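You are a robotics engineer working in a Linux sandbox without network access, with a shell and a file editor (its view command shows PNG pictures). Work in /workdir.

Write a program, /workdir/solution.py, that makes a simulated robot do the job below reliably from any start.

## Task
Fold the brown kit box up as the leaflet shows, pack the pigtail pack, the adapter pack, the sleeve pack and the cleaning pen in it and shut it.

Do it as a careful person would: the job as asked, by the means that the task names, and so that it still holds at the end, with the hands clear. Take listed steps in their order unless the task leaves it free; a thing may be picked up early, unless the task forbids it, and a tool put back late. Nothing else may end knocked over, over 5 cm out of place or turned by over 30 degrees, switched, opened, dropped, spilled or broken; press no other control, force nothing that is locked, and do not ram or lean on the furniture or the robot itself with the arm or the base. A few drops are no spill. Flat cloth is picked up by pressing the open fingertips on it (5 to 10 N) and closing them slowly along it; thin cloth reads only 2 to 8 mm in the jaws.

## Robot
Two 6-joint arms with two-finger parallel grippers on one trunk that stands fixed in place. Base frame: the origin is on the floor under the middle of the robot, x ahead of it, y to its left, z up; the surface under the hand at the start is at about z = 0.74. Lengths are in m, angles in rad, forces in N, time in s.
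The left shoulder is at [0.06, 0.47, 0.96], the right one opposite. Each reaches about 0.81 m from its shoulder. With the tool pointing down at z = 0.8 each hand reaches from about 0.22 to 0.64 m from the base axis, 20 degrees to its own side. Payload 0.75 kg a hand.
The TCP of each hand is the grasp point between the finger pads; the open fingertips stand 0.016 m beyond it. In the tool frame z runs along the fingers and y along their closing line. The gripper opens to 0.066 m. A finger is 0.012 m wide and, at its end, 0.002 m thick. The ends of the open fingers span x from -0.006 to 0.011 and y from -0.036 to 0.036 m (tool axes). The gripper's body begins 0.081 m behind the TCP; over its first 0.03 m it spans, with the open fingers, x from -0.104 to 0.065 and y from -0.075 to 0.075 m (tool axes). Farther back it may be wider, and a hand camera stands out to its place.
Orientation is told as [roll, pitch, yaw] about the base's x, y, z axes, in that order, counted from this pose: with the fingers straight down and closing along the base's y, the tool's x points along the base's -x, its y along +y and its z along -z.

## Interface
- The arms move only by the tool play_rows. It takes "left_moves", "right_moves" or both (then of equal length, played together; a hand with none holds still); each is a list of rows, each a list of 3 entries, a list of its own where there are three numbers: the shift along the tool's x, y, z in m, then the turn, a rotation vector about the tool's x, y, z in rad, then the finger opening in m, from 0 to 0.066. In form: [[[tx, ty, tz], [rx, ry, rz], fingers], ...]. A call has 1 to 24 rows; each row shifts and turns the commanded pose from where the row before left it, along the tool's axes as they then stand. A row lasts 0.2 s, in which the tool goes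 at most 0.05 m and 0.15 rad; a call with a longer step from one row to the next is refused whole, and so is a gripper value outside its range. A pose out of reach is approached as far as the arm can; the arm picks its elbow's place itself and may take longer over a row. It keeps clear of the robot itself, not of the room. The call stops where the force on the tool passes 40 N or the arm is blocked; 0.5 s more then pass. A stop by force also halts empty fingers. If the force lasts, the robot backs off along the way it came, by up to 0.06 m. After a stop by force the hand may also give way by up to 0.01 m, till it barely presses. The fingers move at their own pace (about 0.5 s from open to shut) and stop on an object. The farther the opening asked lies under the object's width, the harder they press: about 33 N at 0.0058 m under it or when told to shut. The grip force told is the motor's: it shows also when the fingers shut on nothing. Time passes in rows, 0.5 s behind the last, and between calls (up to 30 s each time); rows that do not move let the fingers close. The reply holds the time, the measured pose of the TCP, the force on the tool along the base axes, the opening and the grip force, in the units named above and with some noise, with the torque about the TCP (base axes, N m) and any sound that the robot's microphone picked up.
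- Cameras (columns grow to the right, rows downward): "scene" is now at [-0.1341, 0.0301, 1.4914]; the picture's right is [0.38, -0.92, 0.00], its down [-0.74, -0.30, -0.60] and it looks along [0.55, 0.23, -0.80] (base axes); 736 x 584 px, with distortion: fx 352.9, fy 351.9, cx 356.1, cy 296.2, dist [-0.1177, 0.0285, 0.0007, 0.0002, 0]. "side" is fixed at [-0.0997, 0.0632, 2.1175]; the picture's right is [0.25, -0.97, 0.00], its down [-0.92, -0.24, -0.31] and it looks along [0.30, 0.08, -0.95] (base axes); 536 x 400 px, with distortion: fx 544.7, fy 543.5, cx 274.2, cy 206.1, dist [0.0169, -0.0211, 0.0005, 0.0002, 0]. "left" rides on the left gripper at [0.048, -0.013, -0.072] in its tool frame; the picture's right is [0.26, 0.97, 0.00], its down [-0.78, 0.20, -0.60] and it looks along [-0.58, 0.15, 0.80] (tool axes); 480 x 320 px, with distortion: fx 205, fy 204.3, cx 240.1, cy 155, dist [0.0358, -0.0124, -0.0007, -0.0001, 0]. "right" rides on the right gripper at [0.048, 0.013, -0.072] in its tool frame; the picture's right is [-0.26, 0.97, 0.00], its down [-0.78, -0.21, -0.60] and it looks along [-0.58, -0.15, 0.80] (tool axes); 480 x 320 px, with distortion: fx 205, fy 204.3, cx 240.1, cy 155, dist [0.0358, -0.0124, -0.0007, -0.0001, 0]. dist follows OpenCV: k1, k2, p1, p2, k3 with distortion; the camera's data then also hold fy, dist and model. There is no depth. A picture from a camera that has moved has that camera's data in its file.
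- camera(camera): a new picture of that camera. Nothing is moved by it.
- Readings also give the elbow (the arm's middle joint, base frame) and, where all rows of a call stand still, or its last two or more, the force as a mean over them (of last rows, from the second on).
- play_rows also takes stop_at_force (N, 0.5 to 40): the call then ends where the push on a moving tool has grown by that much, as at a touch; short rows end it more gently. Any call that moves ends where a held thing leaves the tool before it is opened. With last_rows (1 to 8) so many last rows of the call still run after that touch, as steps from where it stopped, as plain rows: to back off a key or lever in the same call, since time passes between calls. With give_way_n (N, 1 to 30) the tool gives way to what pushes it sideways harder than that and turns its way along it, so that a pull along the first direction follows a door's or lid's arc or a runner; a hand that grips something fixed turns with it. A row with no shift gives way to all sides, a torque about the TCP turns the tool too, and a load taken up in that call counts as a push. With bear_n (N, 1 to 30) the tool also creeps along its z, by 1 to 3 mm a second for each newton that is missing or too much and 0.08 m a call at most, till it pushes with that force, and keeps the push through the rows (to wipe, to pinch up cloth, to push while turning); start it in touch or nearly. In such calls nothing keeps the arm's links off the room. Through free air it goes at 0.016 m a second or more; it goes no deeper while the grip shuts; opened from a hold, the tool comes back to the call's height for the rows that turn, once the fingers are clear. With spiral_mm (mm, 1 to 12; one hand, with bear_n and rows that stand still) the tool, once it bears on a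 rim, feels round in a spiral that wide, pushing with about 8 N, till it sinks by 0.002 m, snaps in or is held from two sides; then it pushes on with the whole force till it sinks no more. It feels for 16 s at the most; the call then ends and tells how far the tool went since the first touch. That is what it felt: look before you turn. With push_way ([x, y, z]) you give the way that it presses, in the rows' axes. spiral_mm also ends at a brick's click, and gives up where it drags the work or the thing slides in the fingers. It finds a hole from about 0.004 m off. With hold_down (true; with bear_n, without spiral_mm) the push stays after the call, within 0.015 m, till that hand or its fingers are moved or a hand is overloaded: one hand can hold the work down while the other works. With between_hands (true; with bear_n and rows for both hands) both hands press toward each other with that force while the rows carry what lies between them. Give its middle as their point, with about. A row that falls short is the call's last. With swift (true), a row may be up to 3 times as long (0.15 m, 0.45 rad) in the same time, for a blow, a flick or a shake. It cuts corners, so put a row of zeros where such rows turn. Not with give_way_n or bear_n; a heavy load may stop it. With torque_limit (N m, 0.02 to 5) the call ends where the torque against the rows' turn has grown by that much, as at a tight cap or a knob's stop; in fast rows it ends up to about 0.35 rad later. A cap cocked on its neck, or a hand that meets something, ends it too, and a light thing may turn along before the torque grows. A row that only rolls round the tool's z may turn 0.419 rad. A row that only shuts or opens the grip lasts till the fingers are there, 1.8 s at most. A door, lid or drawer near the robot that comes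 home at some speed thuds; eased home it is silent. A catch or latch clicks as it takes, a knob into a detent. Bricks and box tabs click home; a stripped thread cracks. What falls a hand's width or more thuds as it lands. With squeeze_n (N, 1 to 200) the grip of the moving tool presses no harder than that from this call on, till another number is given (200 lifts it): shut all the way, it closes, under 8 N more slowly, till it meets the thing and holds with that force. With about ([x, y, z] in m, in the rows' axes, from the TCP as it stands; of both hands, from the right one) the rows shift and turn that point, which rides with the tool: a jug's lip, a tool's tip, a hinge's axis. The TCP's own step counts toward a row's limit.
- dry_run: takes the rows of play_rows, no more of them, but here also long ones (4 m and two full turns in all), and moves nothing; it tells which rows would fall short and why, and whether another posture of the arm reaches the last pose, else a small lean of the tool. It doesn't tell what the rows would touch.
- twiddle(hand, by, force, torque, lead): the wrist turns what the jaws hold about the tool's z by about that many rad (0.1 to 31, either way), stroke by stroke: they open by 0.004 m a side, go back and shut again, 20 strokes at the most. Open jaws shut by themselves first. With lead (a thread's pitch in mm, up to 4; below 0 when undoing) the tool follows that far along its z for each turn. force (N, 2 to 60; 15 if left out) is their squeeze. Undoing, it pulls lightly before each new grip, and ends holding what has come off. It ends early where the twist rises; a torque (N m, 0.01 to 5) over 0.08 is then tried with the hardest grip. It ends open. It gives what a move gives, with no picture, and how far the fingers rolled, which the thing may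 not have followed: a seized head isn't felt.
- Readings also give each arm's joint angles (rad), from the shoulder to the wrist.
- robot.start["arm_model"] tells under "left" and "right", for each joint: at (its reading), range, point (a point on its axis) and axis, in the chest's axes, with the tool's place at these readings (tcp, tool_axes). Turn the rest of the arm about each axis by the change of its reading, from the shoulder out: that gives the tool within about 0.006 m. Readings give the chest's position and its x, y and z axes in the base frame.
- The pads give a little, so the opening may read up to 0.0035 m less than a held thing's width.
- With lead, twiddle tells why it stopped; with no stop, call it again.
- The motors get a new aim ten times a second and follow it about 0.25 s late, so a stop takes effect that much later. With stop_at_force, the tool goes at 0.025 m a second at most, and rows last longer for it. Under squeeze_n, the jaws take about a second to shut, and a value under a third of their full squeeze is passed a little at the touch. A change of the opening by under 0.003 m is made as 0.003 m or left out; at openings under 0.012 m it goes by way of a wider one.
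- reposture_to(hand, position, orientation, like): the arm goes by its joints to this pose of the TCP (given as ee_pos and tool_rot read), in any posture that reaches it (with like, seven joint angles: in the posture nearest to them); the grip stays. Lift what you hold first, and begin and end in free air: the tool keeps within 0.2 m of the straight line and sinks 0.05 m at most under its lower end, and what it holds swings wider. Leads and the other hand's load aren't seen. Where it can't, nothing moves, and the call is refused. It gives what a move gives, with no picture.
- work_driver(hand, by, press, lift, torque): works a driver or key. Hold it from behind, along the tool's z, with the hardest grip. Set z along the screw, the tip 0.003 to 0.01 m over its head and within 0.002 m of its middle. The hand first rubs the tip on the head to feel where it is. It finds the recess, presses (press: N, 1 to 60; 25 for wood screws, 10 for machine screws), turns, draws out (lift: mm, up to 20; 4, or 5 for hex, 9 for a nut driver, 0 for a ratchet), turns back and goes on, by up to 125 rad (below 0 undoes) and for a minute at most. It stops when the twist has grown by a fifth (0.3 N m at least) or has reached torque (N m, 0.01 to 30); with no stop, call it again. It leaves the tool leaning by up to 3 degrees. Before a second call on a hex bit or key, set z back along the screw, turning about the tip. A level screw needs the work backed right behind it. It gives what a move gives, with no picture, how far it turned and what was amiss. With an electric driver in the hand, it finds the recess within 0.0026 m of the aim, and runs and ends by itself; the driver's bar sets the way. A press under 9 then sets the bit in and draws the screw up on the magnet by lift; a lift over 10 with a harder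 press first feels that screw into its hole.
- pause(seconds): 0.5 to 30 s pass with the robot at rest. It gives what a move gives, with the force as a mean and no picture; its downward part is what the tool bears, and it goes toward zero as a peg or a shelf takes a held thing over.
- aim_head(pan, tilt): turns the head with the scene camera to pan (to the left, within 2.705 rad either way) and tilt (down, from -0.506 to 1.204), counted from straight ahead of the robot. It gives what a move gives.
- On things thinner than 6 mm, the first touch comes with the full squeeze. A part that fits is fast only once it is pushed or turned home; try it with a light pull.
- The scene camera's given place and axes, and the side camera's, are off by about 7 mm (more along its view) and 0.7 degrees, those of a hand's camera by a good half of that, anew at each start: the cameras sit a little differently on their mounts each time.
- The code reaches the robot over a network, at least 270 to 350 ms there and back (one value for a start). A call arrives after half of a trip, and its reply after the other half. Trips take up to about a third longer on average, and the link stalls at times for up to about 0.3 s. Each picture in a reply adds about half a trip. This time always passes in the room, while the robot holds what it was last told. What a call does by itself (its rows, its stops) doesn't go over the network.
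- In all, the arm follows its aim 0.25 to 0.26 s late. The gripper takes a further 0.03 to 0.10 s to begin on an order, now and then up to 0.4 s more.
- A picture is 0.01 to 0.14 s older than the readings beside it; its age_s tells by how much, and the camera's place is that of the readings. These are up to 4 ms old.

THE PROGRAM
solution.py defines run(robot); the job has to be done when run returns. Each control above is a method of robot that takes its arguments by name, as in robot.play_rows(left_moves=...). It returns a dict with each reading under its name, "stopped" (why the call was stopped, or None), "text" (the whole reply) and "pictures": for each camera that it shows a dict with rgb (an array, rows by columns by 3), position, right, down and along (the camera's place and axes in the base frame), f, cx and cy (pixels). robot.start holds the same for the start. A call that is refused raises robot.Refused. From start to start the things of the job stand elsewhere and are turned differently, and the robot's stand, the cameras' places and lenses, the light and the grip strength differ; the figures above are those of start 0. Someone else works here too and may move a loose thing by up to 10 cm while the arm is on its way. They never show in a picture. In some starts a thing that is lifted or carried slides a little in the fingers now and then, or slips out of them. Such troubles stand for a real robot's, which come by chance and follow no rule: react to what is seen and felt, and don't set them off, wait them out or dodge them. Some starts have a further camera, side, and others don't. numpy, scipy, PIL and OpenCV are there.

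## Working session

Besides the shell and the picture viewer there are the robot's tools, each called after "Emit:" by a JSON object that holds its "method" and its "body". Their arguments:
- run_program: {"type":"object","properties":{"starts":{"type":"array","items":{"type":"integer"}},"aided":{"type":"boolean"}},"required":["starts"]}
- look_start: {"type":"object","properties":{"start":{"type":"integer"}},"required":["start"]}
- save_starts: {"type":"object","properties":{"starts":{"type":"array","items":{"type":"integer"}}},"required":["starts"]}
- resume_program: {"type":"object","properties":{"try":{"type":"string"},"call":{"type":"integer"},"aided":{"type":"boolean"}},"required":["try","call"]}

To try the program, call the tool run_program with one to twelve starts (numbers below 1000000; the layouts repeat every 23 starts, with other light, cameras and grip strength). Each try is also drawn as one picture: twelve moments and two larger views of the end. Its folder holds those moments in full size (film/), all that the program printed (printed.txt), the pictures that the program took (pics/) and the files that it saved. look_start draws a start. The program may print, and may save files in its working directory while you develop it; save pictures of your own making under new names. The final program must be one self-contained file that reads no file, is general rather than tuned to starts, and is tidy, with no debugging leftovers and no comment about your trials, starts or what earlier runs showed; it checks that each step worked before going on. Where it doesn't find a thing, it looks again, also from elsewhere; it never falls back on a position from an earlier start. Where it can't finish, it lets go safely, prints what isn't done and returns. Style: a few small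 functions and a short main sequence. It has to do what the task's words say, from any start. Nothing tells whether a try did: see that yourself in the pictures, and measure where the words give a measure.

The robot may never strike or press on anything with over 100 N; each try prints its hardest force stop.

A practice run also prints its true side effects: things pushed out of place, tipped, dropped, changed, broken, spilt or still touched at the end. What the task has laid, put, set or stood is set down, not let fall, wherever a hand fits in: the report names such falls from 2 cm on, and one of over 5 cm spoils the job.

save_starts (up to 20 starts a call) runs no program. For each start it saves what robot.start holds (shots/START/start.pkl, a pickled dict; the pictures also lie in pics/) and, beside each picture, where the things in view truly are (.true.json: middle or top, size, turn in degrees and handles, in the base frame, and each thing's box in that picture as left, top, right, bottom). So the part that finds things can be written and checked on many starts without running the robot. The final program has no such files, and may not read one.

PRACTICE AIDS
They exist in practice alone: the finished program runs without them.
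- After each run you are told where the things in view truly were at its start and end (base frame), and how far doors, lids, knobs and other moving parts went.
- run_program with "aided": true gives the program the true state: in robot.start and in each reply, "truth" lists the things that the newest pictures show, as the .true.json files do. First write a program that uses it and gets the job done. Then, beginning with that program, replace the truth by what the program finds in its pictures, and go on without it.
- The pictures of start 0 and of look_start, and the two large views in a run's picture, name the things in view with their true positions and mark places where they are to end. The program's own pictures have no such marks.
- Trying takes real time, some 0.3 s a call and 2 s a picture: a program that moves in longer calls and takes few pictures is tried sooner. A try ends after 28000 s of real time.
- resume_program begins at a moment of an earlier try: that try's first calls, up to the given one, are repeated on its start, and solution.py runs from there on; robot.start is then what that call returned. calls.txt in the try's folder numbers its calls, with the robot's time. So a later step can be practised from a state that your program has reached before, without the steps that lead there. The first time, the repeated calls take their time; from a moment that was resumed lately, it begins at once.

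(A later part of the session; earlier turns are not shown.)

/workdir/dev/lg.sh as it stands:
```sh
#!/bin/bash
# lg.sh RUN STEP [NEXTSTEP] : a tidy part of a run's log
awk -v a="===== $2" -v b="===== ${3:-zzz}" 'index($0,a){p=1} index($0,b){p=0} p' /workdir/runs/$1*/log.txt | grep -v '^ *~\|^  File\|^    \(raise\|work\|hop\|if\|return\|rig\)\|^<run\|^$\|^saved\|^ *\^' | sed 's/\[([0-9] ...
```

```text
truly, at the end (base frame, m): brown kit box middle [0.371, -0.102, 0.741], turned 0.0 degrees; pigtail pack middle [0.337, -0.127, 0.753], turned -91.0 degrees; brown kit box inside top [0.371, -0.101, 0.743], turned 0.0 degrees; adapter pack middle [0.338, -0.052, 0.754], turned -90.0 degrees; sleeve pack middle [0.415, -0.137, 0.752], turned -91.0 degrees; cleaning pen middle [0.382, -0.094, 0.752], turned -90.0 degrees; brown kit box wall top middle [0.371, -0.191, 0.795], turned to 82.9 degrees (shut 90.0, open 0.0); brown kit box left front ear middle [0.309, -0.191, 0.768], turned to 89.6 degrees (shut 90.0, open 0.0); brown kit box front wall middle [0.371, -0.194, 0.768], turned to 89.5 degrees (shut 90.0, open 0.0); brown kit box inner wall middle [0.371, -0.187, 0.769], turned to 96.3 degrees (shut 90.0, open 0.0); brown kit box lid flap middle [0.371, -0.183, 0.768], turned to 86.1 degrees (shut 90.0, open 0.0); brown kit box right front ear middle [0.434, -0.191, 0.768], turned to 89.6 degrees (shut 90.0, open 0.0); brown kit box left side middle [0.28, -0.102, 0.768], turned to 89.5 degrees (shut 90.0, open 0.0); brown kit box left lid wing middle [0.286, -0.098, 0.771], turned to 93.7 degrees (shut 90.0, open 0.0); brown kit box lid middle [0.371, -0.095, 0.792], turned to 93.7 degrees (shut 90.0, open 0.0)
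truly, parts that move: brown kit box front wall turns from 90 (shut) to 0 (open) degrees: -0 at the start, -0.1 to 92.5 on the way, 89.5 at the end; brown kit box wall top turns from 90 (shut) to 0 (open) degrees: -0 at the start, -0.3 to 84.2 on the way, 82.9 at the end; brown kit box left side turns from 90 (shut) to 0 (open) degrees: 0 at the start, 0 to 138.6 on the way, 89.5 at the end; brown kit box left front ear turns from 90 (shut) to 0 (open) degrees: -0 at the start, -6.9 to 119.1 on the way, 89.6 at the end; brown kit box right side turns from 90 (shut) to 0 (open) degrees: 0 at the start, 0 to 134.8 on the way, 89.5 at the end; brown kit box inner wall turns from 90 (shut) to 0 (open) degrees: -0 at the start, -0.3 to 110.9 on the way, 96.3 at the end; brown kit box right front ear turns from 90 (shut) to 0 (open) degrees: -0 at the start, -1 to 124 on the way, 89.6 at the end; brown kit box back wall turns from 90 (shut) to 0 (open) degrees: -0 at the start, -0.5 to 90.4 on the way, 87.7 at the end
Could not crease the wall top: the right hand was stopped: stopped in row 3 (right hand): the force on the tool passed its limit at 40 N (the readings are from after the stop); the commanded pose is now the measured one.
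done

start 202: the program ran to its end; ended at 1654 s after 788 calls; force stops 1, the hardest at 40 N; side effects: none; picture: runs/129_start202/film.png
truly, at the start (base frame, m): brown kit box middle [0.326, 0.26, 0.741], turned -12.0 degrees; pigtail pack middle [0.436, -0.112, 0.75], turned 100.0 degrees; brown kit box inside top [0.326, 0.261, 0.743], turned -12.0 degrees; adapter pack middle [0.461, 0.004, 0.751], turned -71.0 degrees; sleeve pack middle [0.232, -0.023, 0.749], turned 168.0 degrees; cleaning pen middle [0.266, -0.146, 0.749], turned 127.0 degrees; brown kit box inner wall middle [0.29, 0.086, 0.741], turned to -0.0 degrees (shut 90.0, open 0.0); brown kit box front wall middle [0.302, 0.144, 0.741], turned to -0.0 degrees (shut 90.0, open 0.0); brown kit box wall top middle [0.296, 0.115, 0.741], turned to -0.0 degrees (shut 90.0, open 0.0); brown kit box left front ear middle [0.186, 0.168, 0.741], turned to -0.0 degrees (shut 90.0, open 0.0); brown kit box right front ear middle [0.418, 0.121, 0.741], turned to -0.0 degrees (shut 90.0, open 0.0); brown kit box left side middle [0.21, 0.283, 0.741], turned to 0.0 degrees (shut 90.0, open 0.0); brown kit box right side middle [0.441, 0.236, 0.741], turned to 0.0 degrees (shut 90.0, open 0.0); brown kit box back wall middle [0.349, 0.376, 0.741], turned to -0.0 degrees (shut 90.0, open 0.0); brown kit box left back ear middle [0.234, 0.399, 0.741], turned to 0.0 degrees (shut 90.0, open 0.0); brown kit box right back ear middle [0.465, 0.351, 0.741], turned to 0.0 degrees (shut 90.0, open 0.0)
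truly, at the end (base frame, m): brown kit box middle [0.37, -0.101, 0.741], turned 2.0 degrees; pigtail pack middle [0.336, -0.127, 0.753], turned 91.0 degrees; adapter pack middle [0.334, -0.05, 0.754], turned -89.0 degrees; sleeve pack middle [0.413, -0.131, 0.752], turned 90.0 degrees; cleaning pen middle [0.379, -0.07, 0.752], turned 92.0 degrees; brown kit box wall top middle [0.373, -0.189, 0.795], turned to 85.4 degrees (shut 90.0, open 0.0); brown kit box left front ear middle [0.311, -0.191, 0.768], turned to 89.6 degrees (shut 90.0, open 0.0); brown kit box front wall middle [0.373, -0.192, 0.768], turned to 89.5 degrees (shut 90.0, open 0.0); brown kit box lid flap middle [0.373, -0.181, 0.773], turned to 87.4 degrees (shut 90.0, open 0.0); brown kit box inner wall middle [0.373, -0.185, 0.769], turned to 93.8 degrees (shut 90.0, open 0.0); brown kit box right front ear middle [0.436, -0.187, 0.768], turned to 89.6 degrees (shut 90.0, open 0.0); brown kit box left lid wing middle [0.284, -0.1, 0.774], turned to 94.2 degrees (shut 90.0, open 0.0); brown kit box left side middle [0.278, -0.104, 0.768], turned to 89.3 degrees (shut 90.0, open 0.0); brown kit box lid middle [0.369, -0.094, 0.795], turned to 92.3 degrees (shut 90.0, open 0.0)
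truly, parts that move: brown kit box inner wall turns from 90 (shut) to 0 (open) degrees: -0 at the start, -0.2 to 110.3 on the way, 93.8 at the end; brown kit box front wall turns from 90 (shut) to 0 (open) degrees: -0 at the start, -0.1 to 90.5 on the way, 89.5 at the end; brown kit box wall top turns from 90 (shut) to 0 (open) degrees: -0 at the start, -1.5 to 85.6 on the way, 85.4 at the end; brown kit box left front ear turns from 90 (shut) to 0 (open) degrees: -0 at the start, -7 to 123.6 on the way, 89.6 at the end; brown kit box right front ear turns from 90 (shut) to 0 (open) degrees: -0 at the start, -1.1 to 122.5 on the way, 89.6 at the end; brown kit box left side turns from 90 (shut) to 0 (open) degrees: 0 at the start, 0 to 138.6 on the way, 89.3 at the end; brown kit box right side turns from 90 (shut) to 0 (open) degrees: 0 at the start, 0 to 134.6 on the way, 89.3 at the end; brown kit box back wall turns from 90 (shut) to 0 (open) degrees: -0 at the start, -0.7 to 90.5 on the way, 87.6 at the end
done

start 203: the program ran to its end; ended at 2356 s after 1090 calls; force stops 3, the hardest at 40 N; side effects: none; picture: runs/129_start203/film.png
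truly, at the start (base frame, m): brown kit box middle [0.372, 0.156, 0.741], turned 9.0 degrees; pigtail pack middle [0.601, -0.181, 0.75], turned -88.0 degrees; brown kit box inside top [0.372, 0.158, 0.743], turned 9.0 degrees; adapter pack middle [0.521, -0.093, 0.751], turned -91.0 degrees; sleeve pack middle [0.381, -0.241, 0.749], turned 167.0 degrees; cleaning pen middle [0.428, -0.13, 0.749], turned 6.0 degrees; brown kit box left side middle [0.255, 0.137, 0.741], turned to 0.0 degrees (shut 90.0, open 0.0); brown kit box front wall middle [0.391, 0.039, 0.741], turned to -0.0 degrees (shut 90.0, open 0.0); brown kit box left front ear middle [0.274, 0.021, 0.741], turned to -0.0 degrees (shut 90.0, open 0.0); brown kit box wall top middle [0.396, 0.01, 0.741], turned to -0.0 degrees (shut 90.0, open 0.0); brown kit box back wall middle [0.353, 0.273, 0.741], turned to -0.0 degrees (shut 90.0, open 0.0); brown kit box left back ear middle [0.236, 0.253, 0.741], turned to 0.0 degrees (shut 90.0, open 0.0); brown kit box inner wall middle [0.4, -0.019, 0.741], turned to -0.0 degrees (shut 90.0, open 0.0); brown kit box right side middle [0.488, 0.175, 0.741], turned to 0.0 degrees (shut 90.0, open 0.0); brown kit box right front ear middle [0.507, 0.059, 0.741], turned to -0.0 degrees (shut 90.0, open 0.0); brown kit box right back ear middle [0.469, 0.291, 0.741], turned to 0.0 degrees (shut 90.0, open 0.0)
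truly, at the end (base frame, m): brown kit box middle [0.376, -0.119, 0.741], turned -2.0 degrees; pigtail pack middle [0.334, -0.158, 0.753], turned -92.0 degrees; brown kit box inside top [0.376, -0.117, 0.743], turned -2.0 degrees; adapter pack middle [0.352, -0.089, 0.754], turned -87.0 degrees; sleeve pack middle [0.432, -0.152, 0.752], turned 90.0 degrees; cleaning pen middle [0.399, -0.08, 0.752], turned 91.0 degrees; brown kit box inner wall middle [0.372, -0.251, 0.785], turned to 62.6 degrees (shut 90.0, open 0.0); brown kit box lid flap middle [0.374, -0.207, 0.794], turned to 81.5 degrees (shut 90.0, open 0.0); brown kit box left front ear middle [0.307, -0.216, 0.77], turned to 69.3 degrees (shut 90.0, open 0.0); brown kit box wall top middle [0.372, -0.263, 0.76], turned to 41.1 degrees (shut 90.0, open 0.0); brown kit box front wall middle [0.373, -0.236, 0.749], turned to 17.2 degrees (shut 90.0, open 0.0); brown kit box left lid wing middle [0.288, -0.119, 0.785], turned to 86.9 degrees (shut 90.0, open 0.0); brown kit box right front ear middle [0.439, -0.22, 0.77], turned to 69.3 degrees (shut 90.0, open 0.0); brown kit box lid middle [0.376, -0.115, 0.805], turned to 80.9 degrees (shut 90.0, open 0.0); brown kit box left side middle [0.283, -0.116, 0.768], turned to 85.9 degrees (shut 90.0, open 0.0); brown kit box right lid wing middle [0.464, -0.124, 0.785], turned to 86.9 degrees (shut 90.0, open 0.0)
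truly, parts that move: brown kit box left side turns from 90 (shut) to 0 (open) degrees: 0 at the start, 0 to 139.6 on the way, 85.9 at the end; brown kit box front wall turns from 90 (shut) to 0 (open) degrees: -0 at the start, -0 to 92 on the way, 17.2 at the end; brown kit box left front ear turns from 90 (shut) to 0 (open) degrees: -0 at the start, -8.7 to 117.8 on the way, 69.3 at the end; brown kit box wall top turns from 90 (shut) to 0 (open) degrees: -0 at the start, -0.1 to 89.2 on the way, 41.1 at the end; brown kit box back wall turns from 90 (shut) to 0 (open) degrees: -0 at the start, -0.4 to 95.2 on the way, 92 at the end; brown kit box left back ear turns from 90 (shut) to 0 (open) degrees: 0 at the start, -8.6 to 166.8 on the way, 113.9 at the end; brown kit box inner wall turns from 90 (shut) to 0 (open) degrees: -0 at the start, -0.1 to 111.9 on the way, 62.6 at the end; brown kit box right side turns from 90 (shut) to 0 (open) degrees: 0 at the start, 0 to 135.2 on the way, 85.9 at the end
Could not pack the items: not packed: adapter pack, pigtail pack, sleeve pack.
Could not fold the flap: the box does not stay in its place.
done

start 204: the program ran to its end; ended at 1623 s after 770 calls; force stops 1, the hardest at 40 N; side effects: none; picture: runs/129_start204/film.png
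truly, at the start (base frame, m): brown kit box middle [0.302, 0.184, 0.741], turned 17.0 degrees; pigtail pack middle [0.436, -0.204, 0.75], turned 178.0 degrees; brown kit box inside top [0.301, 0.186, 0.743], turned 17.0 degrees; adapter pack middle [0.484, -0.047, 0.751], turned 163.0 degrees; sleeve pack middle [0.235, -0.113, 0.749], turned -51.0 degrees; cleaning pen middle [0.321, -0.085, 0.749], turned -51.0 degrees; brown kit box right side middle [0.415, 0.219, 0.741], turned to 0.0 degrees (shut 90.0, open 0.0); brown kit box inner wall middle [0.354, 0.015, 0.741], turned to -0.0 degrees (shut 90.0, open 0.0); brown kit box wall top middle [0.345, 0.043, 0.741], turned to -0.0 degrees (shut 90.0, open 0.0); brown kit box right back ear middle [0.38, 0.331, 0.741], turned to 0.0 degrees (shut 90.0, open 0.0); brown kit box right front ear middle [0.449, 0.107, 0.741], turned to -0.0 degrees (shut 90.0, open 0.0); brown kit box back wall middle [0.267, 0.298, 0.741], turned to -0.0 degrees (shut 90.0, open 0.0); brown kit box front wall middle [0.336, 0.071, 0.741], turned to -0.0 degrees (shut 90.0, open 0.0); leaflet middle [0.619, 0.261, 0.873], turned -100.0 degrees; brown kit box left front ear middle [0.223, 0.038, 0.741], turned to -0.0 degrees (shut 90.0, open 0.0); brown kit box left side middle [0.189, 0.15, 0.741], turned to 0.0 degrees (shut 90.0, open 0.0)
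truly, at the end (base frame, m): brown kit box middle [0.372, -0.104, 0.741], turned 2.0 degrees; pigtail pack middle [0.337, -0.136, 0.753], turned 91.0 degrees; brown kit box inside top [0.372, -0.103, 0.743], turned 2.0 degrees; adapter pack middle [0.339, -0.062, 0.754], turned -90.0 degrees; sleeve pack middle [0.415, -0.137, 0.752], turned -89.0 degrees; cleaning pen middle [0.379, -0.063, 0.752], turned 92.0 degrees; brown kit box wall top middle [0.375, -0.193, 0.795], turned to 89.0 degrees (shut 90.0, open 0.0); brown kit box left front ear middle [0.313, -0.195, 0.768], turned to 89.6 degrees (shut 90.0, open 0.0); brown kit box front wall middle [0.376, -0.196, 0.768], turned to 89.5 degrees (shut 90.0, open 0.0); brown kit box inner wall middle [0.375, -0.189, 0.769], turned to 90.3 degrees (shut 90.0, open 0.0); brown kit box lid flap middle [0.375, -0.185, 0.771], turned to 86.9 degrees (shut 90.0, open 0.0); brown kit box right front ear middle [0.438, -0.19, 0.768], turned to 89.6 degrees (shut 90.0, open 0.0); brown kit box left lid wing middle [0.286, -0.104, 0.773], turned to 93.8 degrees (shut 90.0, open 0.0); brown kit box left side middle [0.28, -0.108, 0.768], turned to 89.4 degrees (shut 90.0, open 0.0); brown kit box lid middle [0.372, -0.097, 0.794], turned to 92.9 degrees (shut 90.0, open 0.0); leaflet middle [0.624, 0.261, 0.873], turned -99.0 degrees
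truly, parts that move: brown kit box right side turns from 90 (shut) to 0 (open) degrees: 0 at the start, 0 to 135.1 on the way, 89.4 at the end; brown kit box inner wall turns from 90 (shut) to 0 (open) degrees: -0 at the start, -0.2 to 110.8 on the way, 90.3 at the end; brown kit box wall top turns from 90 (shut) to 0 (open) degrees: -0 at the start, -0.2 to 94 on the way, 89 at the end; brown kit box right back ear turns from 90 (shut) to 0 (open) degrees: 0 at the start, -1.3 to 172 on the way, 89.5 at the end; brown kit box right front ear turns from 90 (shut) to 0 (open) degrees: -0 at the start, -1.4 to 124.9 on the way, 89.6 at the end; brown kit box back wall turns from 90 (shut) to 0 (open) degrees: -0 at the start, -1.3 to 90.5 on the way, 87.7 at the end; brown kit box front wall turns from 90 (shut) to 0 (open) degrees: -0 at the start, -0 to 92.4 on the way, 89.5 at the end; brown kit box left front ear turns from 90 (shut) to 0 (open) degrees: -0 at the start, -12.9 to 115.9 on the way, 89.6 at the end
done

start 206: the program ran to its end; ended at 1652 s after 793 calls; force stops 1, the hardest at 40 N; side effects: none; picture: runs/129_start206/film.png
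truly, at the start (base frame, m): brown kit box middle [0.314, 0.131, 0.741], turned -14.0 degrees; pigtail pack middle [0.517, 0.057, 0.75], turned -16.0 degrees; brown kit box inside top [0.315, 0.132, 0.743], turned -14.0 degrees; adapter pack middle [0.507, -0.03, 0.751], turned 19.0 degrees; sleeve pack middle [0.311, -0.098, 0.749], turned 164.0 degrees; cleaning pen middle [0.383, -0.191, 0.749], turned -33.0 degrees; brown kit box back wall middle [0.342, 0.246, 0.741], turned to -0.0 degrees (shut 90.0, open 0.0); brown kit box right side middle [0.429, 0.103, 0.741], turned to 0.0 degrees (shut 90.0, open 0.0); brown kit box inner wall middle [0.272, -0.042, 0.741], turned to -0.0 degrees (shut 90.0, open 0.0); brown kit box right front ear middle [0.401, -0.012, 0.741], turned to -0.0 degrees (shut 90.0, open 0.0); brown kit box left side middle [0.199, 0.159, 0.741], turned to 0.0 degrees (shut 90.0, open 0.0); brown kit box front wall middle [0.286, 0.016, 0.741], turned to -0.0 degrees (shut 90.0, open 0.0); brown kit box wall top middle [0.279, -0.013, 0.741], turned to -0.0 degrees (shut 90.0, open 0.0); brown kit box right back ear middle [0.457, 0.217, 0.741], turned to 0.0 degrees (shut 90.0, open 0.0); brown kit box left back ear middle [0.228, 0.273, 0.741], turned to 0.0 degrees (shut 90.0, open 0.0); brown kit box left front ear middle [0.171, 0.045, 0.741], turned to -0.0 degrees (shut 90.0, open 0.0)
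truly, at the end (base frame, m): brown kit box middle [0.381, -0.097, 0.741], turned -3.0 degrees; pigtail pack middle [0.343, -0.124, 0.753], turned -94.0 degrees; brown kit box inside top [0.381, -0.095, 0.743], turned -3.0 degrees; adapter pack middle [0.348, -0.056, 0.754], turned 85.0 degrees; sleeve pack middle [0.424, -0.133, 0.752], turned 86.0 degrees; cleaning pen middle [0.39, -0.101, 0.752], turned -95.0 degrees; brown kit box wall top middle [0.377, -0.185, 0.794], turned to 93.0 degrees (shut 90.0, open 0.0); brown kit box left front ear middle [0.315, -0.182, 0.768], turned to 89.6 degrees (shut 90.0, open 0.0); brown kit box front wall middle [0.377, -0.188, 0.768], turned to 89.5 degrees (shut 90.0, open 0.0); brown kit box lid flap middle [0.377, -0.177, 0.772], turned to 87.3 degrees (shut 90.0, open 0.0); brown kit box inner wall middle [0.377, -0.181, 0.768], turned to 86.2 degrees (shut 90.0, open 0.0); brown kit box right front ear middle [0.439, -0.188, 0.768], turned to 89.6 degrees (shut 90.0, open 0.0); brown kit box left lid wing middle [0.295, -0.089, 0.774], turned to 93.7 degrees (shut 90.0, open 0.0); brown kit box lid middle [0.381, -0.09, 0.794], turned to 92.4 degrees (shut 90.0, open 0.0); brown kit box left side middle [0.289, -0.093, 0.768], turned to 89.6 degrees (shut 90.0, open 0.0); brown kit box right lid wing middle [0.467, -0.097, 0.774], turned to 93.2 degrees (shut 90.0, open 0.0)
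truly, parts that move: brown kit box back wall turns from 90 (shut) to 0 (open) degrees: -0 at the start, -2.3 to 90.4 on the way, 87.6 at the end; brown kit box right side turns from 90 (shut) to 0 (open) degrees: 0 at the start, 0 to 134.7 on the way, 89.6 at the end; brown kit box inner wall turns from 90 (shut) to 0 (open) degrees: -0 at the start, -0.7 to 109.8 on the way, 86.2 at the end; brown kit box right front ear turns from 90 (shut) to 0 (open) degrees: -0 at the start, -1 to 122.3 on the way, 89.6 at the end; brown kit box left side turns from 90 (shut) to 0 (open) degrees: 0 at the start, 0 to 138.9 on the way, 89.6 at the end; brown kit box front wall turns from 90 (shut) to 0 (open) degrees: -0 at the start, -0.1 to 92.4 on the way, 89.5 at the end; brown kit box wall top turns from 90 (shut) to 0 (open) degrees: -0 at the start, -0.2 to 115.5 on the way, 93 at the end; brown kit box right back ear turns from 90 (shut) to 0 (open) degrees: 0 at the start, -1 to 171 on the way, 89.5 at the end
done

start 207: the program ran to its end; ended at 1587 s after 754 calls; force stops 0; side effects: none; picture: runs/129_start207/film.png
truly, at the start (base frame, m): brown kit box middle [0.378, 0.22, 0.741], turned -21.0 degrees; pigtail pack middle [0.481, -0.012, 0.75], turned -12.0 degrees; brown kit box inside top [0.379, 0.221, 0.743], turned -21.0 degrees; adapter pack middle [0.443, -0.103, 0.751], turned 118.0 degrees; sleeve pack middle [0.244, -0.035, 0.749], turned -13.0 degrees; cleaning pen middle [0.29, -0.108, 0.749], turned 3.0 degrees; brown kit box right side middle [0.488, 0.177, 0.741], turned to 0.0 degrees (shut 90.0, open 0.0); brown kit box front wall middle [0.336, 0.109, 0.741], turned to -0.0 degrees (shut 90.0, open 0.0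); brown kit box back wall middle [0.42, 0.33, 0.741], turned to -0.0 degrees (shut 90.0, open 0.0); brown kit box left side middle [0.268, 0.262, 0.741], turned to 0.0 degrees (shut 90.0, open 0.0); brown kit box wall top middle [0.325, 0.081, 0.741], turned to -0.0 degrees (shut 90.0, open 0.0); brown kit box right front ear middle [0.446, 0.068, 0.741], turned to -0.0 degrees (shut 90.0, open 0.0); brown kit box inner wall middle [0.315, 0.054, 0.741], turned to -0.0 degrees (shut 90.0, open 0.0); brown kit box right back ear middle [0.53, 0.287, 0.741], turned to 0.0 degrees (shut 90.0, open 0.0); brown kit box left front ear middle [0.226, 0.152, 0.741], turned to -0.0 degrees (shut 90.0, open 0.0); brown kit box left back ear middle [0.31, 0.371, 0.741], turned to 0.0 degrees (shut 90.0, open 0.0)
truly, at the end (base frame, m): brown kit box middle [0.376, -0.094, 0.741], turned 1.0 degrees; pigtail pack middle [0.343, -0.115, 0.753], turned -91.0 degrees; brown kit box inside top [0.376, -0.093, 0.743], turned 1.0 degrees; adapter pack middle [0.342, -0.046, 0.754], turned 89.0 degrees; sleeve pack middle [0.421, -0.126, 0.752], turned -91.0 degrees; cleaning pen middle [0.385, -0.073, 0.752], turned -89.0 degrees; brown kit box wall top middle [0.377, -0.183, 0.795], turned to 81.9 degrees (shut 90.0, open 0.0); brown kit box left front ear middle [0.315, -0.183, 0.768], turned to 89.6 degrees (shut 90.0, open 0.0); brown kit box front wall middle [0.377, -0.186, 0.768], turned to 89.5 degrees (shut 90.0, open 0.0); brown kit box lid flap middle [0.377, -0.174, 0.772], turned to 87.4 degrees (shut 90.0, open 0.0); brown kit box inner wall middle [0.377, -0.179, 0.769], turned to 97.3 degrees (shut 90.0, open 0.0); brown kit box right front ear middle [0.44, -0.182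, 0.768], turned to 89.6 degrees (shut 90.0, open 0.0); brown kit box left lid wing middle [0.291, -0.092, 0.774], turned to 95.2 degrees (shut 90.0, open 0.0); brown kit box left side middle [0.284, -0.095, 0.768], turned to 89.3 degrees (shut 90.0, open 0.0); brown kit box lid middle [0.376, -0.087, 0.794], turned to 92.4 degrees (shut 90.0, open 0.0)
truly, parts that move: brown kit box right side turns from 90 (shut) to 0 (open) degrees: 0 at the start, 0 to 134.4 on the way, 89.3 at the end; brown kit box front wall turns from 90 (shut) to 0 (open) degrees: -0 at the start, -0.1 to 97.6 on the way, 89.5 at the end; brown kit box back wall turns from 90 (shut) to 0 (open) degrees: -0 at the start, -0.1 to 90.4 on the way, 87.7 at the end; brown kit box left side turns from 90 (shut) to 0 (open) degrees: 0 at the start, 0 to 139.2 on the way, 89.3 at the end; brown kit box wall top turns from 90 (shut) to 0 (open) degrees: -0 at the start, -1.3 to 82.1 on the way, 81.9 at the end; brown kit box right front ear turns from 90 (shut) to 0 (open) degrees: -0 at the start, -0.5 to 128.2 on the way, 89.6 at the end; brown kit box inner wall turns from 90 (shut) to 0 (open) degrees: -0 at the start, -0.1 to 114 on the way, 97.3 at the end; brown kit box right back ear turns from 90 (shut) to 0 (open) degrees: 0 at the start, -0.5 to 170 on the way, 89.7 at the end
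done

start 208: the program ran to its end; ended at 1441 s after 709 calls; force stops 2, the hardest at 40 N; side effects: none; picture: runs/129_start208/film.png
truly, at the start (base frame, m): brown kit box middle [0.419, 0.139, 0.741], turned -15.0 degrees; pigtail pack middle [0.556, -0.209, 0.75], turned 132.0 degrees; brown kit box inside top [0.42, 0.14, 0.743], turned -15.0 degrees; adapter pack middle [0.514, -0.115, 0.751], turned -15.0 degrees; sleeve pack middle [0.373, -0.144, 0.749], turned -89.0 degrees; cleaning pen middle [0.264, -0.143, 0.749], turned -105.0 degrees; brown kit box left side middle [0.305, 0.169, 0.741], turned to 0.0 degrees (shut 90.0, open 0.0); brown kit box back wall middle [0.449, 0.253, 0.741], turned to -0.0 degrees (shut 90.0, open 0.0); brown kit box front wall middle [0.389, 0.024, 0.741], turned to -0.0 degrees (shut 90.0, open 0.0); brown kit box left back ear middle [0.335, 0.282, 0.741], turned to 0.0 degrees (shut 90.0, open 0.0); brown kit box right side middle [0.534, 0.109, 0.741], turned to 0.0 degrees (shut 90.0, open 0.0); brown kit box left front ear middle [0.275, 0.055, 0.741], turned to -0.0 degrees (shut 90.0, open 0.0); brown kit box wall top middle [0.381, -0.005, 0.741], turned to -0.0 degrees (shut 90.0, open 0.0); brown kit box right back ear middle [0.563, 0.222, 0.741], turned to 0.0 degrees (shut 90.0, open 0.0); brown kit box inner wall middle [0.374, -0.033, 0.741], turned to -0.0 degrees (shut 90.0, open 0.0); brown kit box right front ear middle [0.503, -0.005, 0.741], turned to -0.0 degrees (shut 90.0, open 0.0)
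truly, at the end (base frame, m): brown kit box middle [0.374, -0.097, 0.741], turned -3.0 degrees; pigtail pack middle [0.34, -0.122, 0.753], turned -96.0 degrees; brown kit box inside top [0.374, -0.096, 0.743], turned -3.0 degrees; adapter pack middle [0.345, -0.048, 0.754], turned 87.0 degrees; sleeve pack middle [0.418, -0.134, 0.752], turned -94.0 degrees; cleaning pen middle [0.385, -0.079, 0.752], turned -94.0 degrees; brown kit box wall top middle [0.37, -0.186, 0.794], turned to 93.0 degrees (shut 90.0, open 0.0); brown kit box left front ear middle [0.308, -0.183, 0.768], turned to 89.6 degrees (shut 90.0, open 0.0); brown kit box front wall middle [0.37, -0.189, 0.768], turned to 89.5 degrees (shut 90.0, open 0.0); brown kit box inner wall middle [0.371, -0.182, 0.768], turned to 86.2 degrees (shut 90.0, open 0.0); brown kit box lid flap middle [0.371, -0.178, 0.768], turned to 86.2 degrees (shut 90.0, open 0.0); brown kit box right front ear middle [0.433, -0.189, 0.768], turned to 89.6 degrees (shut 90.0, open 0.0); brown kit box lid middle [0.375, -0.09, 0.792], turned to 93.6 degrees (shut 90.0, open 0.0); brown kit box left side middle [0.283, -0.093, 0.768], turned to 89.6 degrees (shut 90.0, open 0.0); brown kit box left lid wing middle [0.289, -0.089, 0.772], turned to 93.3 degrees (shut 90.0, open 0.0); brown kit box right lid wing middle [0.46, -0.097, 0.772], turned to 92.7 degrees (shut 90.0, open 0.0)
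truly, parts that move: brown kit box left side turns from 90 (shut) to 0 (open) degrees: 0 at the start, 0 to 137.2 on the way, 89.6 at the end; brown kit box back wall turns from 90 (shut) to 0 (open) degrees: -0 at the start, -1.9 to 90.4 on the way, 87.7 at the end; brown kit box front wall turns from 90 (shut) to 0 (open) degrees: -0 at the start, -0.1 to 93.3 on the way, 89.5 at the end; brown kit box left back ear turns from 90 (shut) to 0 (open) degrees: 0 at the start, -4.4 to 166.4 on the way, 89.5 at the end; brown kit box right side turns from 90 (shut) to 0 (open) degrees: 0 at the start, 0 to 134.1 on the way, 89.6 at the end; brown kit box left front ear turns from 90 (shut) to 0 (open) degrees: -0 at the start, -4.4 to 118.8 on the way, 89.6 at the end; brown kit box wall top turns from 90 (shut) to 0 (open) degrees: -0 at the start, -0.2 to 120.8 on the way, 93 at the end; brown kit box right back ear turns from 90 (shut) to 0 (open) degrees: 0 at the start, 0 to 169.2 on the way, 89.5 at the end
done
```

```bash
cd /workdir; W=170 dev/lg.sh 129_start203 crease | grep -v "^   [a-z][a-z][a-z] \[\|^station\|^   pressed\|^   lag" | head -120
```

```text
===== crease
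located [0.375 0.194] -0.5 {}  
located [0.375 0.194] -0.4 {}  
   STOP 589.9 stopped in row 12 (left hand): the force on the tool passed its limit at 40 N
 594 seated gf 10.6 shift -4.1  [54  0 -2] [-6  0  5] F [4 8 3] w60.4 
 598 lifted gf 0.1  [  5 -28  45] [-50 -32  53] F [14 -9  0] w55.8 
located [0.378 0.195] 0.3 {}  
located [0.378 0.195] 0.3 {}  
 626 seated gf 10.7 shift -8.0  [50 -3  0] [-10  -3   7] F [4 8 1] w60.5 
 630 lifted gf 0.9  [  8 -22  43] [-48 -25  50] F [15 -9 -1] w56.4 
 633 set  [67 -1 12] [11 -1 18] F [-2  2  3] w55.9 
located [0.378 0.196] 1.0 {'wall top': 12}  
 648 under gf 0.7  [25  2  5] [-9  3 49] F [ 8 -5  4] w56.3 
 652 root gf 0.9  [-14 -14  25] [-48 -14  70] F [15 -4  6] w56.4 
 659 creased  [  21 -126    4] F [-3  4 24] w0.0 
located [0.376 0.195] 0.4 {'wall top': 62}  
===== lock_front
located [0.376 0.195] 0.4 {}  
located [0.377 0.196] 0.9 {}  
located [0.376 0.195] 0.6 {'front wall': 6}  
located [0.376 0.195] 0.5 {}  
 692 seated gf 3.8 shift -10.0  [ 45 -10   3] [ -5 -11  32] F [10  1 -2] w57.8 
 695 lifted gf 1.7  [ 18 -19  36] [-31 -20  64] F [15 -9 -1] w57.0 
 698 set  [93 -2 11] [45 -1 40] F [0 0 3] w56.1 
located [0.379 0.194] 1.3 {'front wall': 16}  
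 710 raised  [-22 -91  43] [-22 -72  72] F [ -6 -13   2] w34.8 
 712 pinned gf 6.5  [-21 -89  47] [-21 -81  60] F [ 3  4 12] w16.0 
 726 side  [-21 -90  46] [-21 -82  60] F [ 0  0 13] w15.8 
 736 side  [-18 -92  45] [-18 -84  58] F [ 1  2 12] w15.0 
   STOP 744.4 stopped in row 4 (right hand): the held thing left the tool; the commanded pose is now the measured one
 749 64  [19 -1 38] [-22  -1  21] F [-9 -5  7] w43.9 
   squeezed -2 0.0156 21.9
 756 eased gf 22.2  [ 43 -98  34] [ 43 -83  29] F [-1  2 -2] w15.5 
 759 pressed  [-28 -87  40] [-28 -77  55] F [ 5  8 18] w17.9 
   squeezed -2 0.0151 13.8
 767 eased gf 6.2  [ 43 -98  40] [ 44 -83  34] F [-1 -1 -4] w16.2 
   STOP 768.3 stopped in row 1 (left hand): the held thing left the tool; the commanded pose is now the measured one
 774 pressed  [-17 -86  53] [-17 -82  60] F [-2 -4 30] w7.7 
   squeezed -2 0.0134 11.1
 781 eased gf 7.2  [ 42 -98  42] [ 43 -83  36] F [-1 -1  0] w15.3 
 785 pressed  [-27 -88  38] [-27 -77  54] F [ 2  6 23] w19.0 
 804 rolled  [-124  155  325] [-106  185  325] F [ 2 -1 -1] w34.7 
located [0.379 0.194] -0.5 {'front wall': 91}  
===== pack
located [0.38  0.194] -0.4 {}  
located [0.379 0.194] -0.7 {}  
located [0.374 0.082] 5.3 {}  
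located [0.373 0.082] 5.7 {}  
located [0.373 0.083] 5.7 {}  
located [0.353 0.066] 1.9 {}  
located [0.345 0.059] 3.4 {}  
items {'cle': array([ 0.412, -0.132,  0.105]), 'ada': array([ 0.52 , -0.092,  1.571]), 'pig': array([ 0.604, -0.18 ,  1.611]), 'sle': array([ 0.383, -0.241, -0.254])}
 906 at item  [  2 -30   6] [ 1 32  6] F [-7 10  3] w61.9 
 910 gripped  [  3 -20   7] [ 3 21  8] F [-7  9  3] w40.8 
located [0.332 0.058] 1.3 {}  
 924 put  [ 207 -155    7] [ 166 -153    7] F [-9 -6  7] w40.8 
located [0.345 0.059] 4.0 {}  
items {'cle': array([ 0.412, -0.132,  0.125]), 'ada': array([ 0.521, -0.096, -1.551]), 'pig': array([ 0.605, -0.18 , -1.531]), 'sle': array([ 0.383, -0.241, -0.254])}
 946 at item  [ -2 -32   6] [-1 30  6] F [ 6 -9  3] w61.9 
 950 gripped  [ -3 -19   6] [-3 22  6] F [ 4 -7  2] w41.0 
   STOP 952.4 stopped in row 5 (right hand): the held thing left the tool; the commanded pose is now the measured one
 952 put  [ 160 -170   86] [ 166 -171   86] F [2 0 1] w6.0 stopped in row 5 (right hand): the held thing left the tool; the commanded pose 
located [0.345 0.059] 4.0 {}  
items {'cle': array([ 0.412, -0.132,  0.125]), 'ada': array([ 0.521, -0.097, -1.551]), 'pig': array([ 0.604, -0.18 , -1.531]), 'sle': array([ 0.383, -0.241, -0.254])}
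 974 at item  [  1 -31   6] [ 1 31  6] F [  6 -10   3] w62.4 
 978 gripped  [ -2 -18   7] [-2 23  7] F [ 5 -7  3] w40.8 
located [0.332 0.058] 1.3 {}  
 992 put  [ 166 -167    7] [ 207 -169    7] F [-4 -3  5] w40.8 
located [0.345 0.059] 4.0 {}  
items {'cle': array([ 0.412, -0.132,  0.125]), 'ada': array([ 0.522, -0.1  , -1.591]), 'pig': array([ 0.605, -0.18 , -1.531]), 'sle': array([ 0.383, -0.241, -0.254])}
1015 at item  [  0 -31   5] [ 0 31  5] F [ 6 -9  4] w61.9 
1019 gripped  [ -2 -19   5] [-2 21  6] F [ 2 -5  2] w40.8 
located [0.332 0.058] 1.3 {}  
1033 put  [ 165 -175    6] [ 205 -176    6] F [-6 -3  5] w40.8 
located [0.345 0.059] 4.0 {}  
items {'cle': array([ 0.412, -0.132,  0.105]), 'ada': array([ 0.519, -0.104,  1.591]), 'pig': array([ 0.604, -0.18 ,  1.611]), 'sle': array([ 0.383, -0.241, -0.234])}
1055 at item  [ -1 -31   7] [-1 31  7] F [-7  8  4] w61.9 
1059 gripped  [  1 -22   8] [ 2 19  8] F [0 2 3] w40.8 
located [0.332 0.058] 1.4 {}  
1072 put  [ 206 -167    7] [ 165 -165    8] F [-10  -7   9] w40.8 
located [0.345 0.059] 4.0 {}  
items {'cle': array([ 0.412, -0.132,  0.105]), 'ada': array([ 0.52 , -0.107,  1.611]), 'pig': array([ 0.604, -0.18 ,  1.611]), 'sle': array([ 0.383, -0.241, -0.254])}
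1094 at item  [  0 -30   4] [ 0 32  5] F [-6  9  3] w61.9 
1097 gripped  [  2 -21   5] [ 2 20  5] F [-2  3  2] w40.8 
located [0.332 0.058] 1.3 {}  
1111 put  [ 211 -167   10] [ 170 -165   10] F [5 2 9] w41.0 
located [0.345 0.059] 4.0 {}  
items {'cle': array([ 0.411, -0.132,  0.125]), 'ada': array([ 0.527, -0.109, -1.591]), 'pig': array([ 0.605, -0.18 , -1.531]), 'sle': array([ 0.383, -0.241, -0.254])}
1133 at item  [ -2 -32   5] [-2 30  5] F [ 6 -9  3] w61.9 
1137 gripped  [ -3 -20   6] [-3 21  6] F [ 4 -8  2] w40.8 
located [0.332 0.058] 1.3 {}  
1151 put  [ 169 -179    6] [ 209 -180    5] F [-3 -3  4] w40.8 
located [0.345 0.059] 4.0 {}  
items {'cle': array([ 0.412, -0.132,  0.125]), 'ada': array([ 0.525, -0.113,  1.531]), 'pig': array([ 0.605, -0.18 , -1.531]), 'sle': array([ 0.383, -0.241, -0.254])}
1173 at item  [  1 -32   6] [ 1 29  5] F [-6 10  3] w61.9 
1177 gripped  [  3 -24   5] [ 4 17  5] F [-2  3  3] w40.8 
located [0.333 0.058] 1.4 {}  
1191 put  [ 212 -174    8] [ 171 -172    8] F [-6 -4  7] w40.8 
located [0.345 0.059] 4.0 {}  
items {'cle': array([ 0.412, -0.132,  0.125]), 'ada': array([ 0.529, -0.117, -1.511]), 'pig': array([ 0.605, -0.18 , -1.531]), 'sle': array([ 0.383, -0.241, -0.254])}
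1213 at item  [ -2 -33   5] [-2 29  4] F [ 7 -9  4] w61.9 
1217 gripped  [ -3 -20   5] [-3 21  5] F [ 5 -6  3] w40.8 
located [0.332 0.058] 1.3 {}  
1231 put  [ 169 -185    5] [ 209 -188    5] F [-7 -4  5] w40.8 
located [0.345 0.059] 4.0 {}  
items {'cle': array([ 0.412, -0.132,  0.125]), 'ada': array([ 0.526, -0.12 , -1.631]), 'pig': array([ 0.604, -0.18 , -1.531]), 'sle': array([ 0.383, -0.241, -0.254])}
1254 at item  [ -2 -32   5] [-2 30  5] F [ 6 -9  3] w61.9 
1258 gripped  [ -3 -20   5] [-3 21  5] F [ 5 -8  2] w41.1 
located [0.332 0.058] 1.3 {}  
1272 put  [ 168 -193    5] [ 209 -194    5] F [2 0 4] w41.0 
located [0.345 0.059] 4.0 {}  
items {'cle': array([ 0.412, -0.132,  0.125]), 'ada': array([ 0.525, -0.123, -1.591]), 'pig': array([ 0.605, -0.18 ,  1.611]), 'sle': array([ 0.383, -0.241, -0.254])}
1296 at item  [ -1 -32   6] [-1 30  6] F [ 5 -8  3] w62.1 
1300 gripped  [ -2 -20   6] [-2 21  6] F [ 6 -8  1] w41.0 
located [0.332 0.058] 1.4 {}  
1314 put  [ 167 -191    6] [ 208 -195    6] F [1 1 4] w40.8 
located [0.345 0.059] 4.0 {}  
items {'cle': array([ 0.412, -0.132,  0.125]), 'ada': array([ 0.527, -0.126,  1.611]), 'pig': array([ 0.605, -0.18 , -1.531]), 'sle': array([ 0.383, -0.241, -0.254])}
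1337 at item  [  2 -30   6] [ 1 32  7] F [-6  7  2] w61.9 
1340 gripped  [  4 -19   6] [ 3 21  6] F [-6  9  2] w40.8 
```

```bash
cd /workdir; W=170 dev/lg.sh 129_start441 fold_ears | grep -v "^   [a-z][a-z][a-z] \[\|^station" | head -110
```

```text
===== fold_ears
located [0.393 0.032] 40.1 {}  
   pressed right 16 8.3 [-12.6  -7.3  23.5]
located [0.392 0.032] 39.8 {}  
   pressed left 14 9.0 [-0.9 -0.3 16.7]
   lag right [ 3. -3.  2.] [0.35  0.055] 30.0
   lag left [-1.  2. -2.] [0.35  0.055] 30.0
located [0.358 0.05 ] 32.0 {}  
   pressed right 16 8.1 [ 1.4 -0.5 21.4]
located [0.358 0.05 ] 31.3 {}  
   pressed left 14 9.0 [ 2.  -3.7 12.3]
   lag right [ 0. -2. -0.] [0.35  0.055] 30.0
   lag left [-3.  1. -2.] [0.35  0.055] 30.0
located [0.349 0.057] 30.4 {}  
   pressed right 16 10.0 [-0.2 -3.  23.5]
located [0.349 0.057] 30.5 {}  
 600 ear  [-112  -66   32] [-67 -73  33] F [ -1 -16  -4] w45.9 
located [0.349 0.057] 30.5 {}  
   pressed right 16 8.7 [-0.7 -1.9 20.9]
   lag right [ 2. -2. -0.] [0.34  0.065] 31.0
located [0.34  0.065] 29.9 {}  
   pressed right 16 10.0 [ 1.6 -0.6 20.8]
located [0.34  0.065] 29.9 {}  
 646 ear  [ 64 -75  35] [110 -69  34] F [  2 -15  -4] w46.2 
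located [0.343 0.066] 30.7 {}  
   pressed right 16 10.0 [-3.7 -2.4 19.8]
   lag right [-4.  1.  0.] [0.42  0.005] 31.0
located [0.414 0.013] 30.2 {}  
   pressed right 16 8.9 [ 3.7  0.  19.4]
   lag right [-1.  0.  2.] [0.42  0.005] 30.0
located [0.421 0.006] 30.6 {}  
   pressed right 16 10.0 [ 3.8  0.1 21.9]
located [0.421 0.006] 30.6 {}  
 712 ear  [-98  56  26] [-85  56  26] F [ 1 10  1] w13.9 
located [0.421 0.005] 30.6 {}  
   pressed right 16 10.0 [ 3.7  0.5 20.9]
   lag right [-0. -1. -1.] [0.325 0.075] 31.0
located [0.34  0.072] 29.3 {}  
located [0.34  0.072] 29.3 {}  
   pressed right 16 10.0 [-3.7 -2.3 20.9]
located [0.339 0.07 ] 27.1 {}  
   pressed left 14 9.0 [ 0.7 -3.9 10.4]
   lag right [ 2. -2.  0.] [0.32  0.075] 30.0
   lag left [-3.  0. -0.] [0.32  0.075] 30.0
located [0.326 0.075] 30.7 {}  
   pressed right 16 10.0 [-2.7 -3.  22.2]
located [0.326 0.075] 30.8 {}  
 801 ear  [84 55 28] [98 55 28] F [-2  7  2] w13.9 
 818 ears  [ 66 267 321] [110 292 321] F [ 1 -2 -2] w50.2 
located [0.322 0.074] 29.8 {}  
   ear near front ear 0.5 0.05
   ear far front ear -0.5 0.43
   ear near back ear 0.0 0.49
   ear far back ear -0.5 1.23
===== crease
located [0.321 0.074] 29.6 {}  
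   pressed left 20 8.0 [ 3.7 -6.  22.5]
located [0.321 0.074] 29.6 {}  
   pressed right 16 10.0 [ 3.8  2.5 18.3]
   lag left [-3. -1. -1.] [ 0.38 -0.01] 20.0
   lag right [-3.  0. -1.] [ 0.38 -0.01] 20.0
located [ 0.377 -0.01 ] 25.1 {}  
   pressed left 20 11.2 [ 4.3 -4.2 21.7]
located [ 0.376 -0.008] 25.3 {}  
   pressed right 16 10.0 [-4.4 -1.7 21.9]
   lag left [-3. -1. -1.] [ 0.38 -0.01] 20.0
   lag right [-2. -1.  0.] [ 0.38 -0.01] 20.0
located [ 0.378 -0.01 ] 24.3 {}  
   pressed left 20 11.5 [ 6.5 -7.5 21.6]
located [ 0.377 -0.009] 24.4 {}  
   pressed right 16 10.0 [ 0.1 -0.3 21.3]
   lag left [-4. -2. -0.] [ 0.38 -0.01] 20.0
   lag right [-2. -1. -1.] [ 0.38 -0.01] 20.0
located [ 0.379 -0.011] 23.7 {}  
   pressed left 20 12.0 [ 3.9 -3.4 22.4]
located [ 0.376 -0.009] 23.6 {}  
 944 seated gf 7.9 shift 0.0  [58  0 -3] [ 0 -1  2] F [17 -2  2] w58.3 
 948 lifted gf 0.1  [ 9  0 52] [-46  -3  58] F [ 1 -2 -1] w55.8 
located [ 0.378 -0.011] 24.0 {}  
   pressed left 20 12.0 [ 6.3 -7.6 24.6]
located [ 0.376 -0.008] 23.9 {}  
 975 seated gf 2.4 shift -10.0  [ 7 -9 -2] [-49 -14   4] F [3 2 0] w56.4 
 978 lifted gf 1.5  [-5 -7 41] [-60 -10  47] F [ 2  0 -6] w56.1 
 982 set  [65  1 12] [10  1 17] F [0 1 4] w55.8 
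located [ 0.378 -0.012] 24.0 {'wall top': 32}  
   pressed left 20 11.9 [ 10.5 -12.   24.7]
 997 under gf 0.1  [22 -2  5] [-13  -2  49] F [ 1  8 -5] w55.8 
1000 root gf 0.0  [-21  -8  26] [-55  -9  70] F [11  2  3] w55.8 
1007 creased  [  22 -121    2] F [  3 -10  27] w0.0 
located [ 0.372 -0.003] 22.3 {'wall top': 61}  
===== lock_front
located [ 0.372 -0.003] 22.4 {}  
located [ 0.374 -0.005] 22.7 {}  
   pressed left 20 12.0 [ 4.7 -4.8 23. ]
located [ 0.372 -0.002] 22.7 {'front wall': 1}  
located [ 0.372 -0.002] 22.7 {}  
1039 seated gf 1.7 shift -10.0  [ 14 -16   2] [-34 -20  30] F [ 5 -6  1] w56.4 
1042 lifted gf 2.2  [ 14 -11  34] [-35 -13  62] F [  2   0 -10] w56.4 
1046 set  [95  1 12] [47  1 40] F [2 0 2] w55.8 
located [ 0.374 -0.002] 23.0 {'front wall': 15}  
1057 raised  [-22 -87  42] [-22 -69  71] F [ 0 -5 -4] w34.1 
1060 pinned gf 8.9  [-19 -84  47] [-19 -76  60] F [-5 -3 20] w15.8 
1073 side  [-18 -86  46] [-18 -77  60] F [-3 -2 19] w16.1 
1087 side  [-16 -86  46] [-16 -78  60] F [ 2 -1 16] w15.5 
1097 64  [32  2 83] [-6  2 63] F [-23  -5  28] w43.4 
   squeezed -2 0.0105 0.0
1107 eased gf 0.1  [ 45 -95  74] [ 45 -86  69] F [-4 16  1] w10.5 
1111 pressed  [-27 -89  16] [-27 -81  26] F [1 0 3] w12.4 
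   squeezed -2 0.0102 0.1
1118 eased gf 0.0  [ 42 -95  59] [ 42 -86  54] F [-4 15  2] w10.5 
```

```bash
cd /workdir; for d in runs/129_*; do echo $d $(stat -c %y $d/survey.pkl | cut -c12-19) $(stat -c %y $d/log.txt | cut -c12-19) $(stat -c %y $d/film.png | cut -c12-19); done; nproc; W=170 dev/lg.sh 129_start203 pack | grep -v "^   [a-z][a-z][a-z] \[\|^station\|^   pressed\|^   lag\|^items\|at item\|gripped" | tail -n +44 | cut -c1-110 | head -90
```

```text
runs/129_start198 09:54:34 10:20:35 00:00:00
runs/129_start199 09:54:35 10:23:51 00:00:00
runs/129_start201 09:54:17 10:21:14 00:00:00
runs/129_start202 09:54:07 10:22:45 00:00:00
runs/129_start203 09:54:06 10:33:26 00:00:00
runs/129_start204 09:54:18 10:22:27 00:00:00
runs/129_start206 09:54:17 10:22:51 00:00:00
runs/129_start207 09:54:06 10:21:23 00:00:00
runs/129_start208 09:54:05 10:18:39 00:00:00
runs/129_start395 09:54:33 10:26:23 00:00:00
runs/129_start418 09:54:32 10:26:36 00:00:00
runs/129_start441 09:54:19 10:21:22 00:00:00
2
located [0.345 0.059] 4.0 {}  
located [0.332 0.058] 1.3 {}  
1394 put  [ 209 -190    7] [ 168 -188    7] F [-5 -5  6] w40.8 
located [0.345 0.059] 3.9 {}  
located [0.333 0.058] 1.4 {}  
1427 put  [27 29  9] [10 29  9] F [0 0 4] w17.3 
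[]
FAILED pack the items not packed: adapter pack, pigtail pack, sleeve pack 
located [0.344 0.059] 3.9 {}  
located [0.332 0.058] 1.4 {}  
1460 put  [-8 50 11] [-49  48  11] F [ -5 -12  10] w40.8 
located [0.333 0.059] 1.5 {}  
located [0.333 0.059] 1.4 {}  
1487 put  [-12 -27   9] [-60 -28   8] F [0 1 5] w47.3 
located [0.333 0.059] 1.4 {}  
located [0.345 0.059] 4.1 {}  
1519 put  [  12 -318    6] [  22 -287    6] F [1 0 3] w32.8 
located [0.345 0.059] 4.0 {}  
located [0.333 0.059] 1.5 {}  
1554 put  [  41 -317    7] [  49 -285    7] F [0 0 3] w32.8 
located [0.345 0.059] 4.0 {}  
located [0.333 0.059] 1.5 {}  
1582 put  [ 39 -31   9] [ 72 -30   9] F [1 1 2] w33.0 
[]
===== fold_flap
located [0.345 0.059] 4.0 {}  
located [0.345 0.075] 2.6 {}  
located [0.347 0.024] 2.1 {}  
located [0.345 0.06 ] 3.3 {}  
FAILED fold the flap the box does not stay in its place 
located [0.345 0.059] 4.1 {}  
located [0.345 0.06 ] 3.4 {}  
located [ 0.362 -0.091] 2.5 {}  
located [ 0.362 -0.091] 2.5 {}  
located [ 0.361 -0.091] 2.5 {}  
located [ 0.366 -0.103] 1.1 {}  
located [ 0.362 -0.11 ] 2.0 {}  
located [ 0.35  -0.109] -0.1 {}  
located [ 0.353 -0.11 ] -0.6 {}  
located [ 0.352 -0.112] -0.5 {}  
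1745 seated gf 9.6 shift -0.4  [-16   0   6] [45  0  1] F [21  6  4] w60.4 
1748 lifted gf 0.1  [-43   6  39] [13  4 33] F [-1 -1 -5] w55.9 
located [ 0.352 -0.109] -0.6 {}  
located [ 0.351 -0.11 ] -0.5 {}  
1776 seated gf 9.5 shift -1.4  [-17  -1   6] [44 -1  1] F [19  4  3] w60.5 
1779 lifted gf 3.5  [-29   0  36] [29  0 31] F [ 9  2 -1] w58.0 
1781 set  [-2  1 18] [54  1 13] F [-1 -1  3] w56.3 
located [ 0.351 -0.111] -0.6 {}  
1787 upright gf 2.4  [-40   6  67] [ 5  6 31] F [ 2  0 -1] w57.1 
1789 folded gf 1.0  [-53   3  71] [-12   3  31] F [3 1 4] w56.6 
1794 flap  [-111  443  323] [-83 492 322] F [-1  0 -4] w56.3 
===== far_wing
located [ 0.351 -0.111] -0.4 {}  
located [ 0.353 -0.109] -0.2 {}  
located [ 0.354 -0.112] -1.0 {}  
located [ 0.354 -0.113] -0.8 {}  
1838 seated gf 9.4 shift -0.5  [44  1  1] [-17   1   7] F [23 -5  6] w60.9 
1841 lifted gf 0.0  [  9 -17  26] [-47 -14  32] F [ 9 -9 -4] w56.4 
located [ 0.36  -0.114] -0.8 {}  
located [ 0.359 -0.117] -0.8 {}  
1869 seated gf 9.7 shift -1.7  [42  3  1] [-18   3   8] F [14  4  6] w60.4 
1872 lifted gf 2.8  [26  2 29] [-31   2  35] F [16 -5 -3] w57.1 
1874 set  [51 -1  9] [-5 -1 15] F [-7  6  2] w56.4 
located [ 0.359 -0.116] -0.3 {}  
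1881 upright gf 3.2  [-10  -1  32] [-67  -1  40] F [13 -7 -4] w57.6 
1884 folded gf 0.0  [-30   0   8] [-85   0  15] F [-1  2 20] w55.3 
1892 far wing  [-116  449  322] [-88 498 322] F [ 5 -4  3] w56.4 
===== near_wing
located [ 0.359 -0.116] -0.5 {}  
located [ 0.362 -0.117] -0.9 {}  
located [ 0.388 -0.119] -4.5 {}  
located [ 0.387 -0.119] -4.5 {}  
located [ 0.394 -0.123] -6.7 {}  
located [ 0.398 -0.124] -7.7 {}  
located [ 0.393 -0.128] -7.2 {}  
1973 seated gf 10.2 shift 0.0  [-16   2   6] [45  1  0] F [20 -3  3] w60.9 
1976 lifted gf 0.0  [-45 -10  39] [11 -7 32] F [ 0  0 -6] w55.9 
located [ 0.388 -0.159] -6.1 {}  
located [ 0.396 -0.16 ] -4.7 {}  
   STOP 2003.9 stopped in row 6 (right hand): the force on the tool passed its limit at 40 N
located [ 0.393 -0.11 ] -5.6 {}  
located [ 0.393 -0.109] -5.5 {}  
located [ 0.391 -0.126] -6.4 {}  
located [ 0.387 -0.13 ] -5.7 {}  
2049 seated gf 10.6 shift 0.0  [-16   2   6] [44  0  1] F [18 -1  2] w60.4 
2052 lifted gf 6.1  [-24   1  33] [33  1 28] F [11 -2 -3] w58.0 
2055 set  [-2 -1 16] [54 -1 11] F [0 1 3] w55.9 
located [ 0.383 -0.167] -5.9 {}  
2061 upright gf 2.4  [-65  -1  40] [-9  0 32] F [11 -6  3] w57.0 
2064 folded gf 0.1  [-86  -1  15] [-31   0   8] F [ 1  0 22] w55.9 
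```

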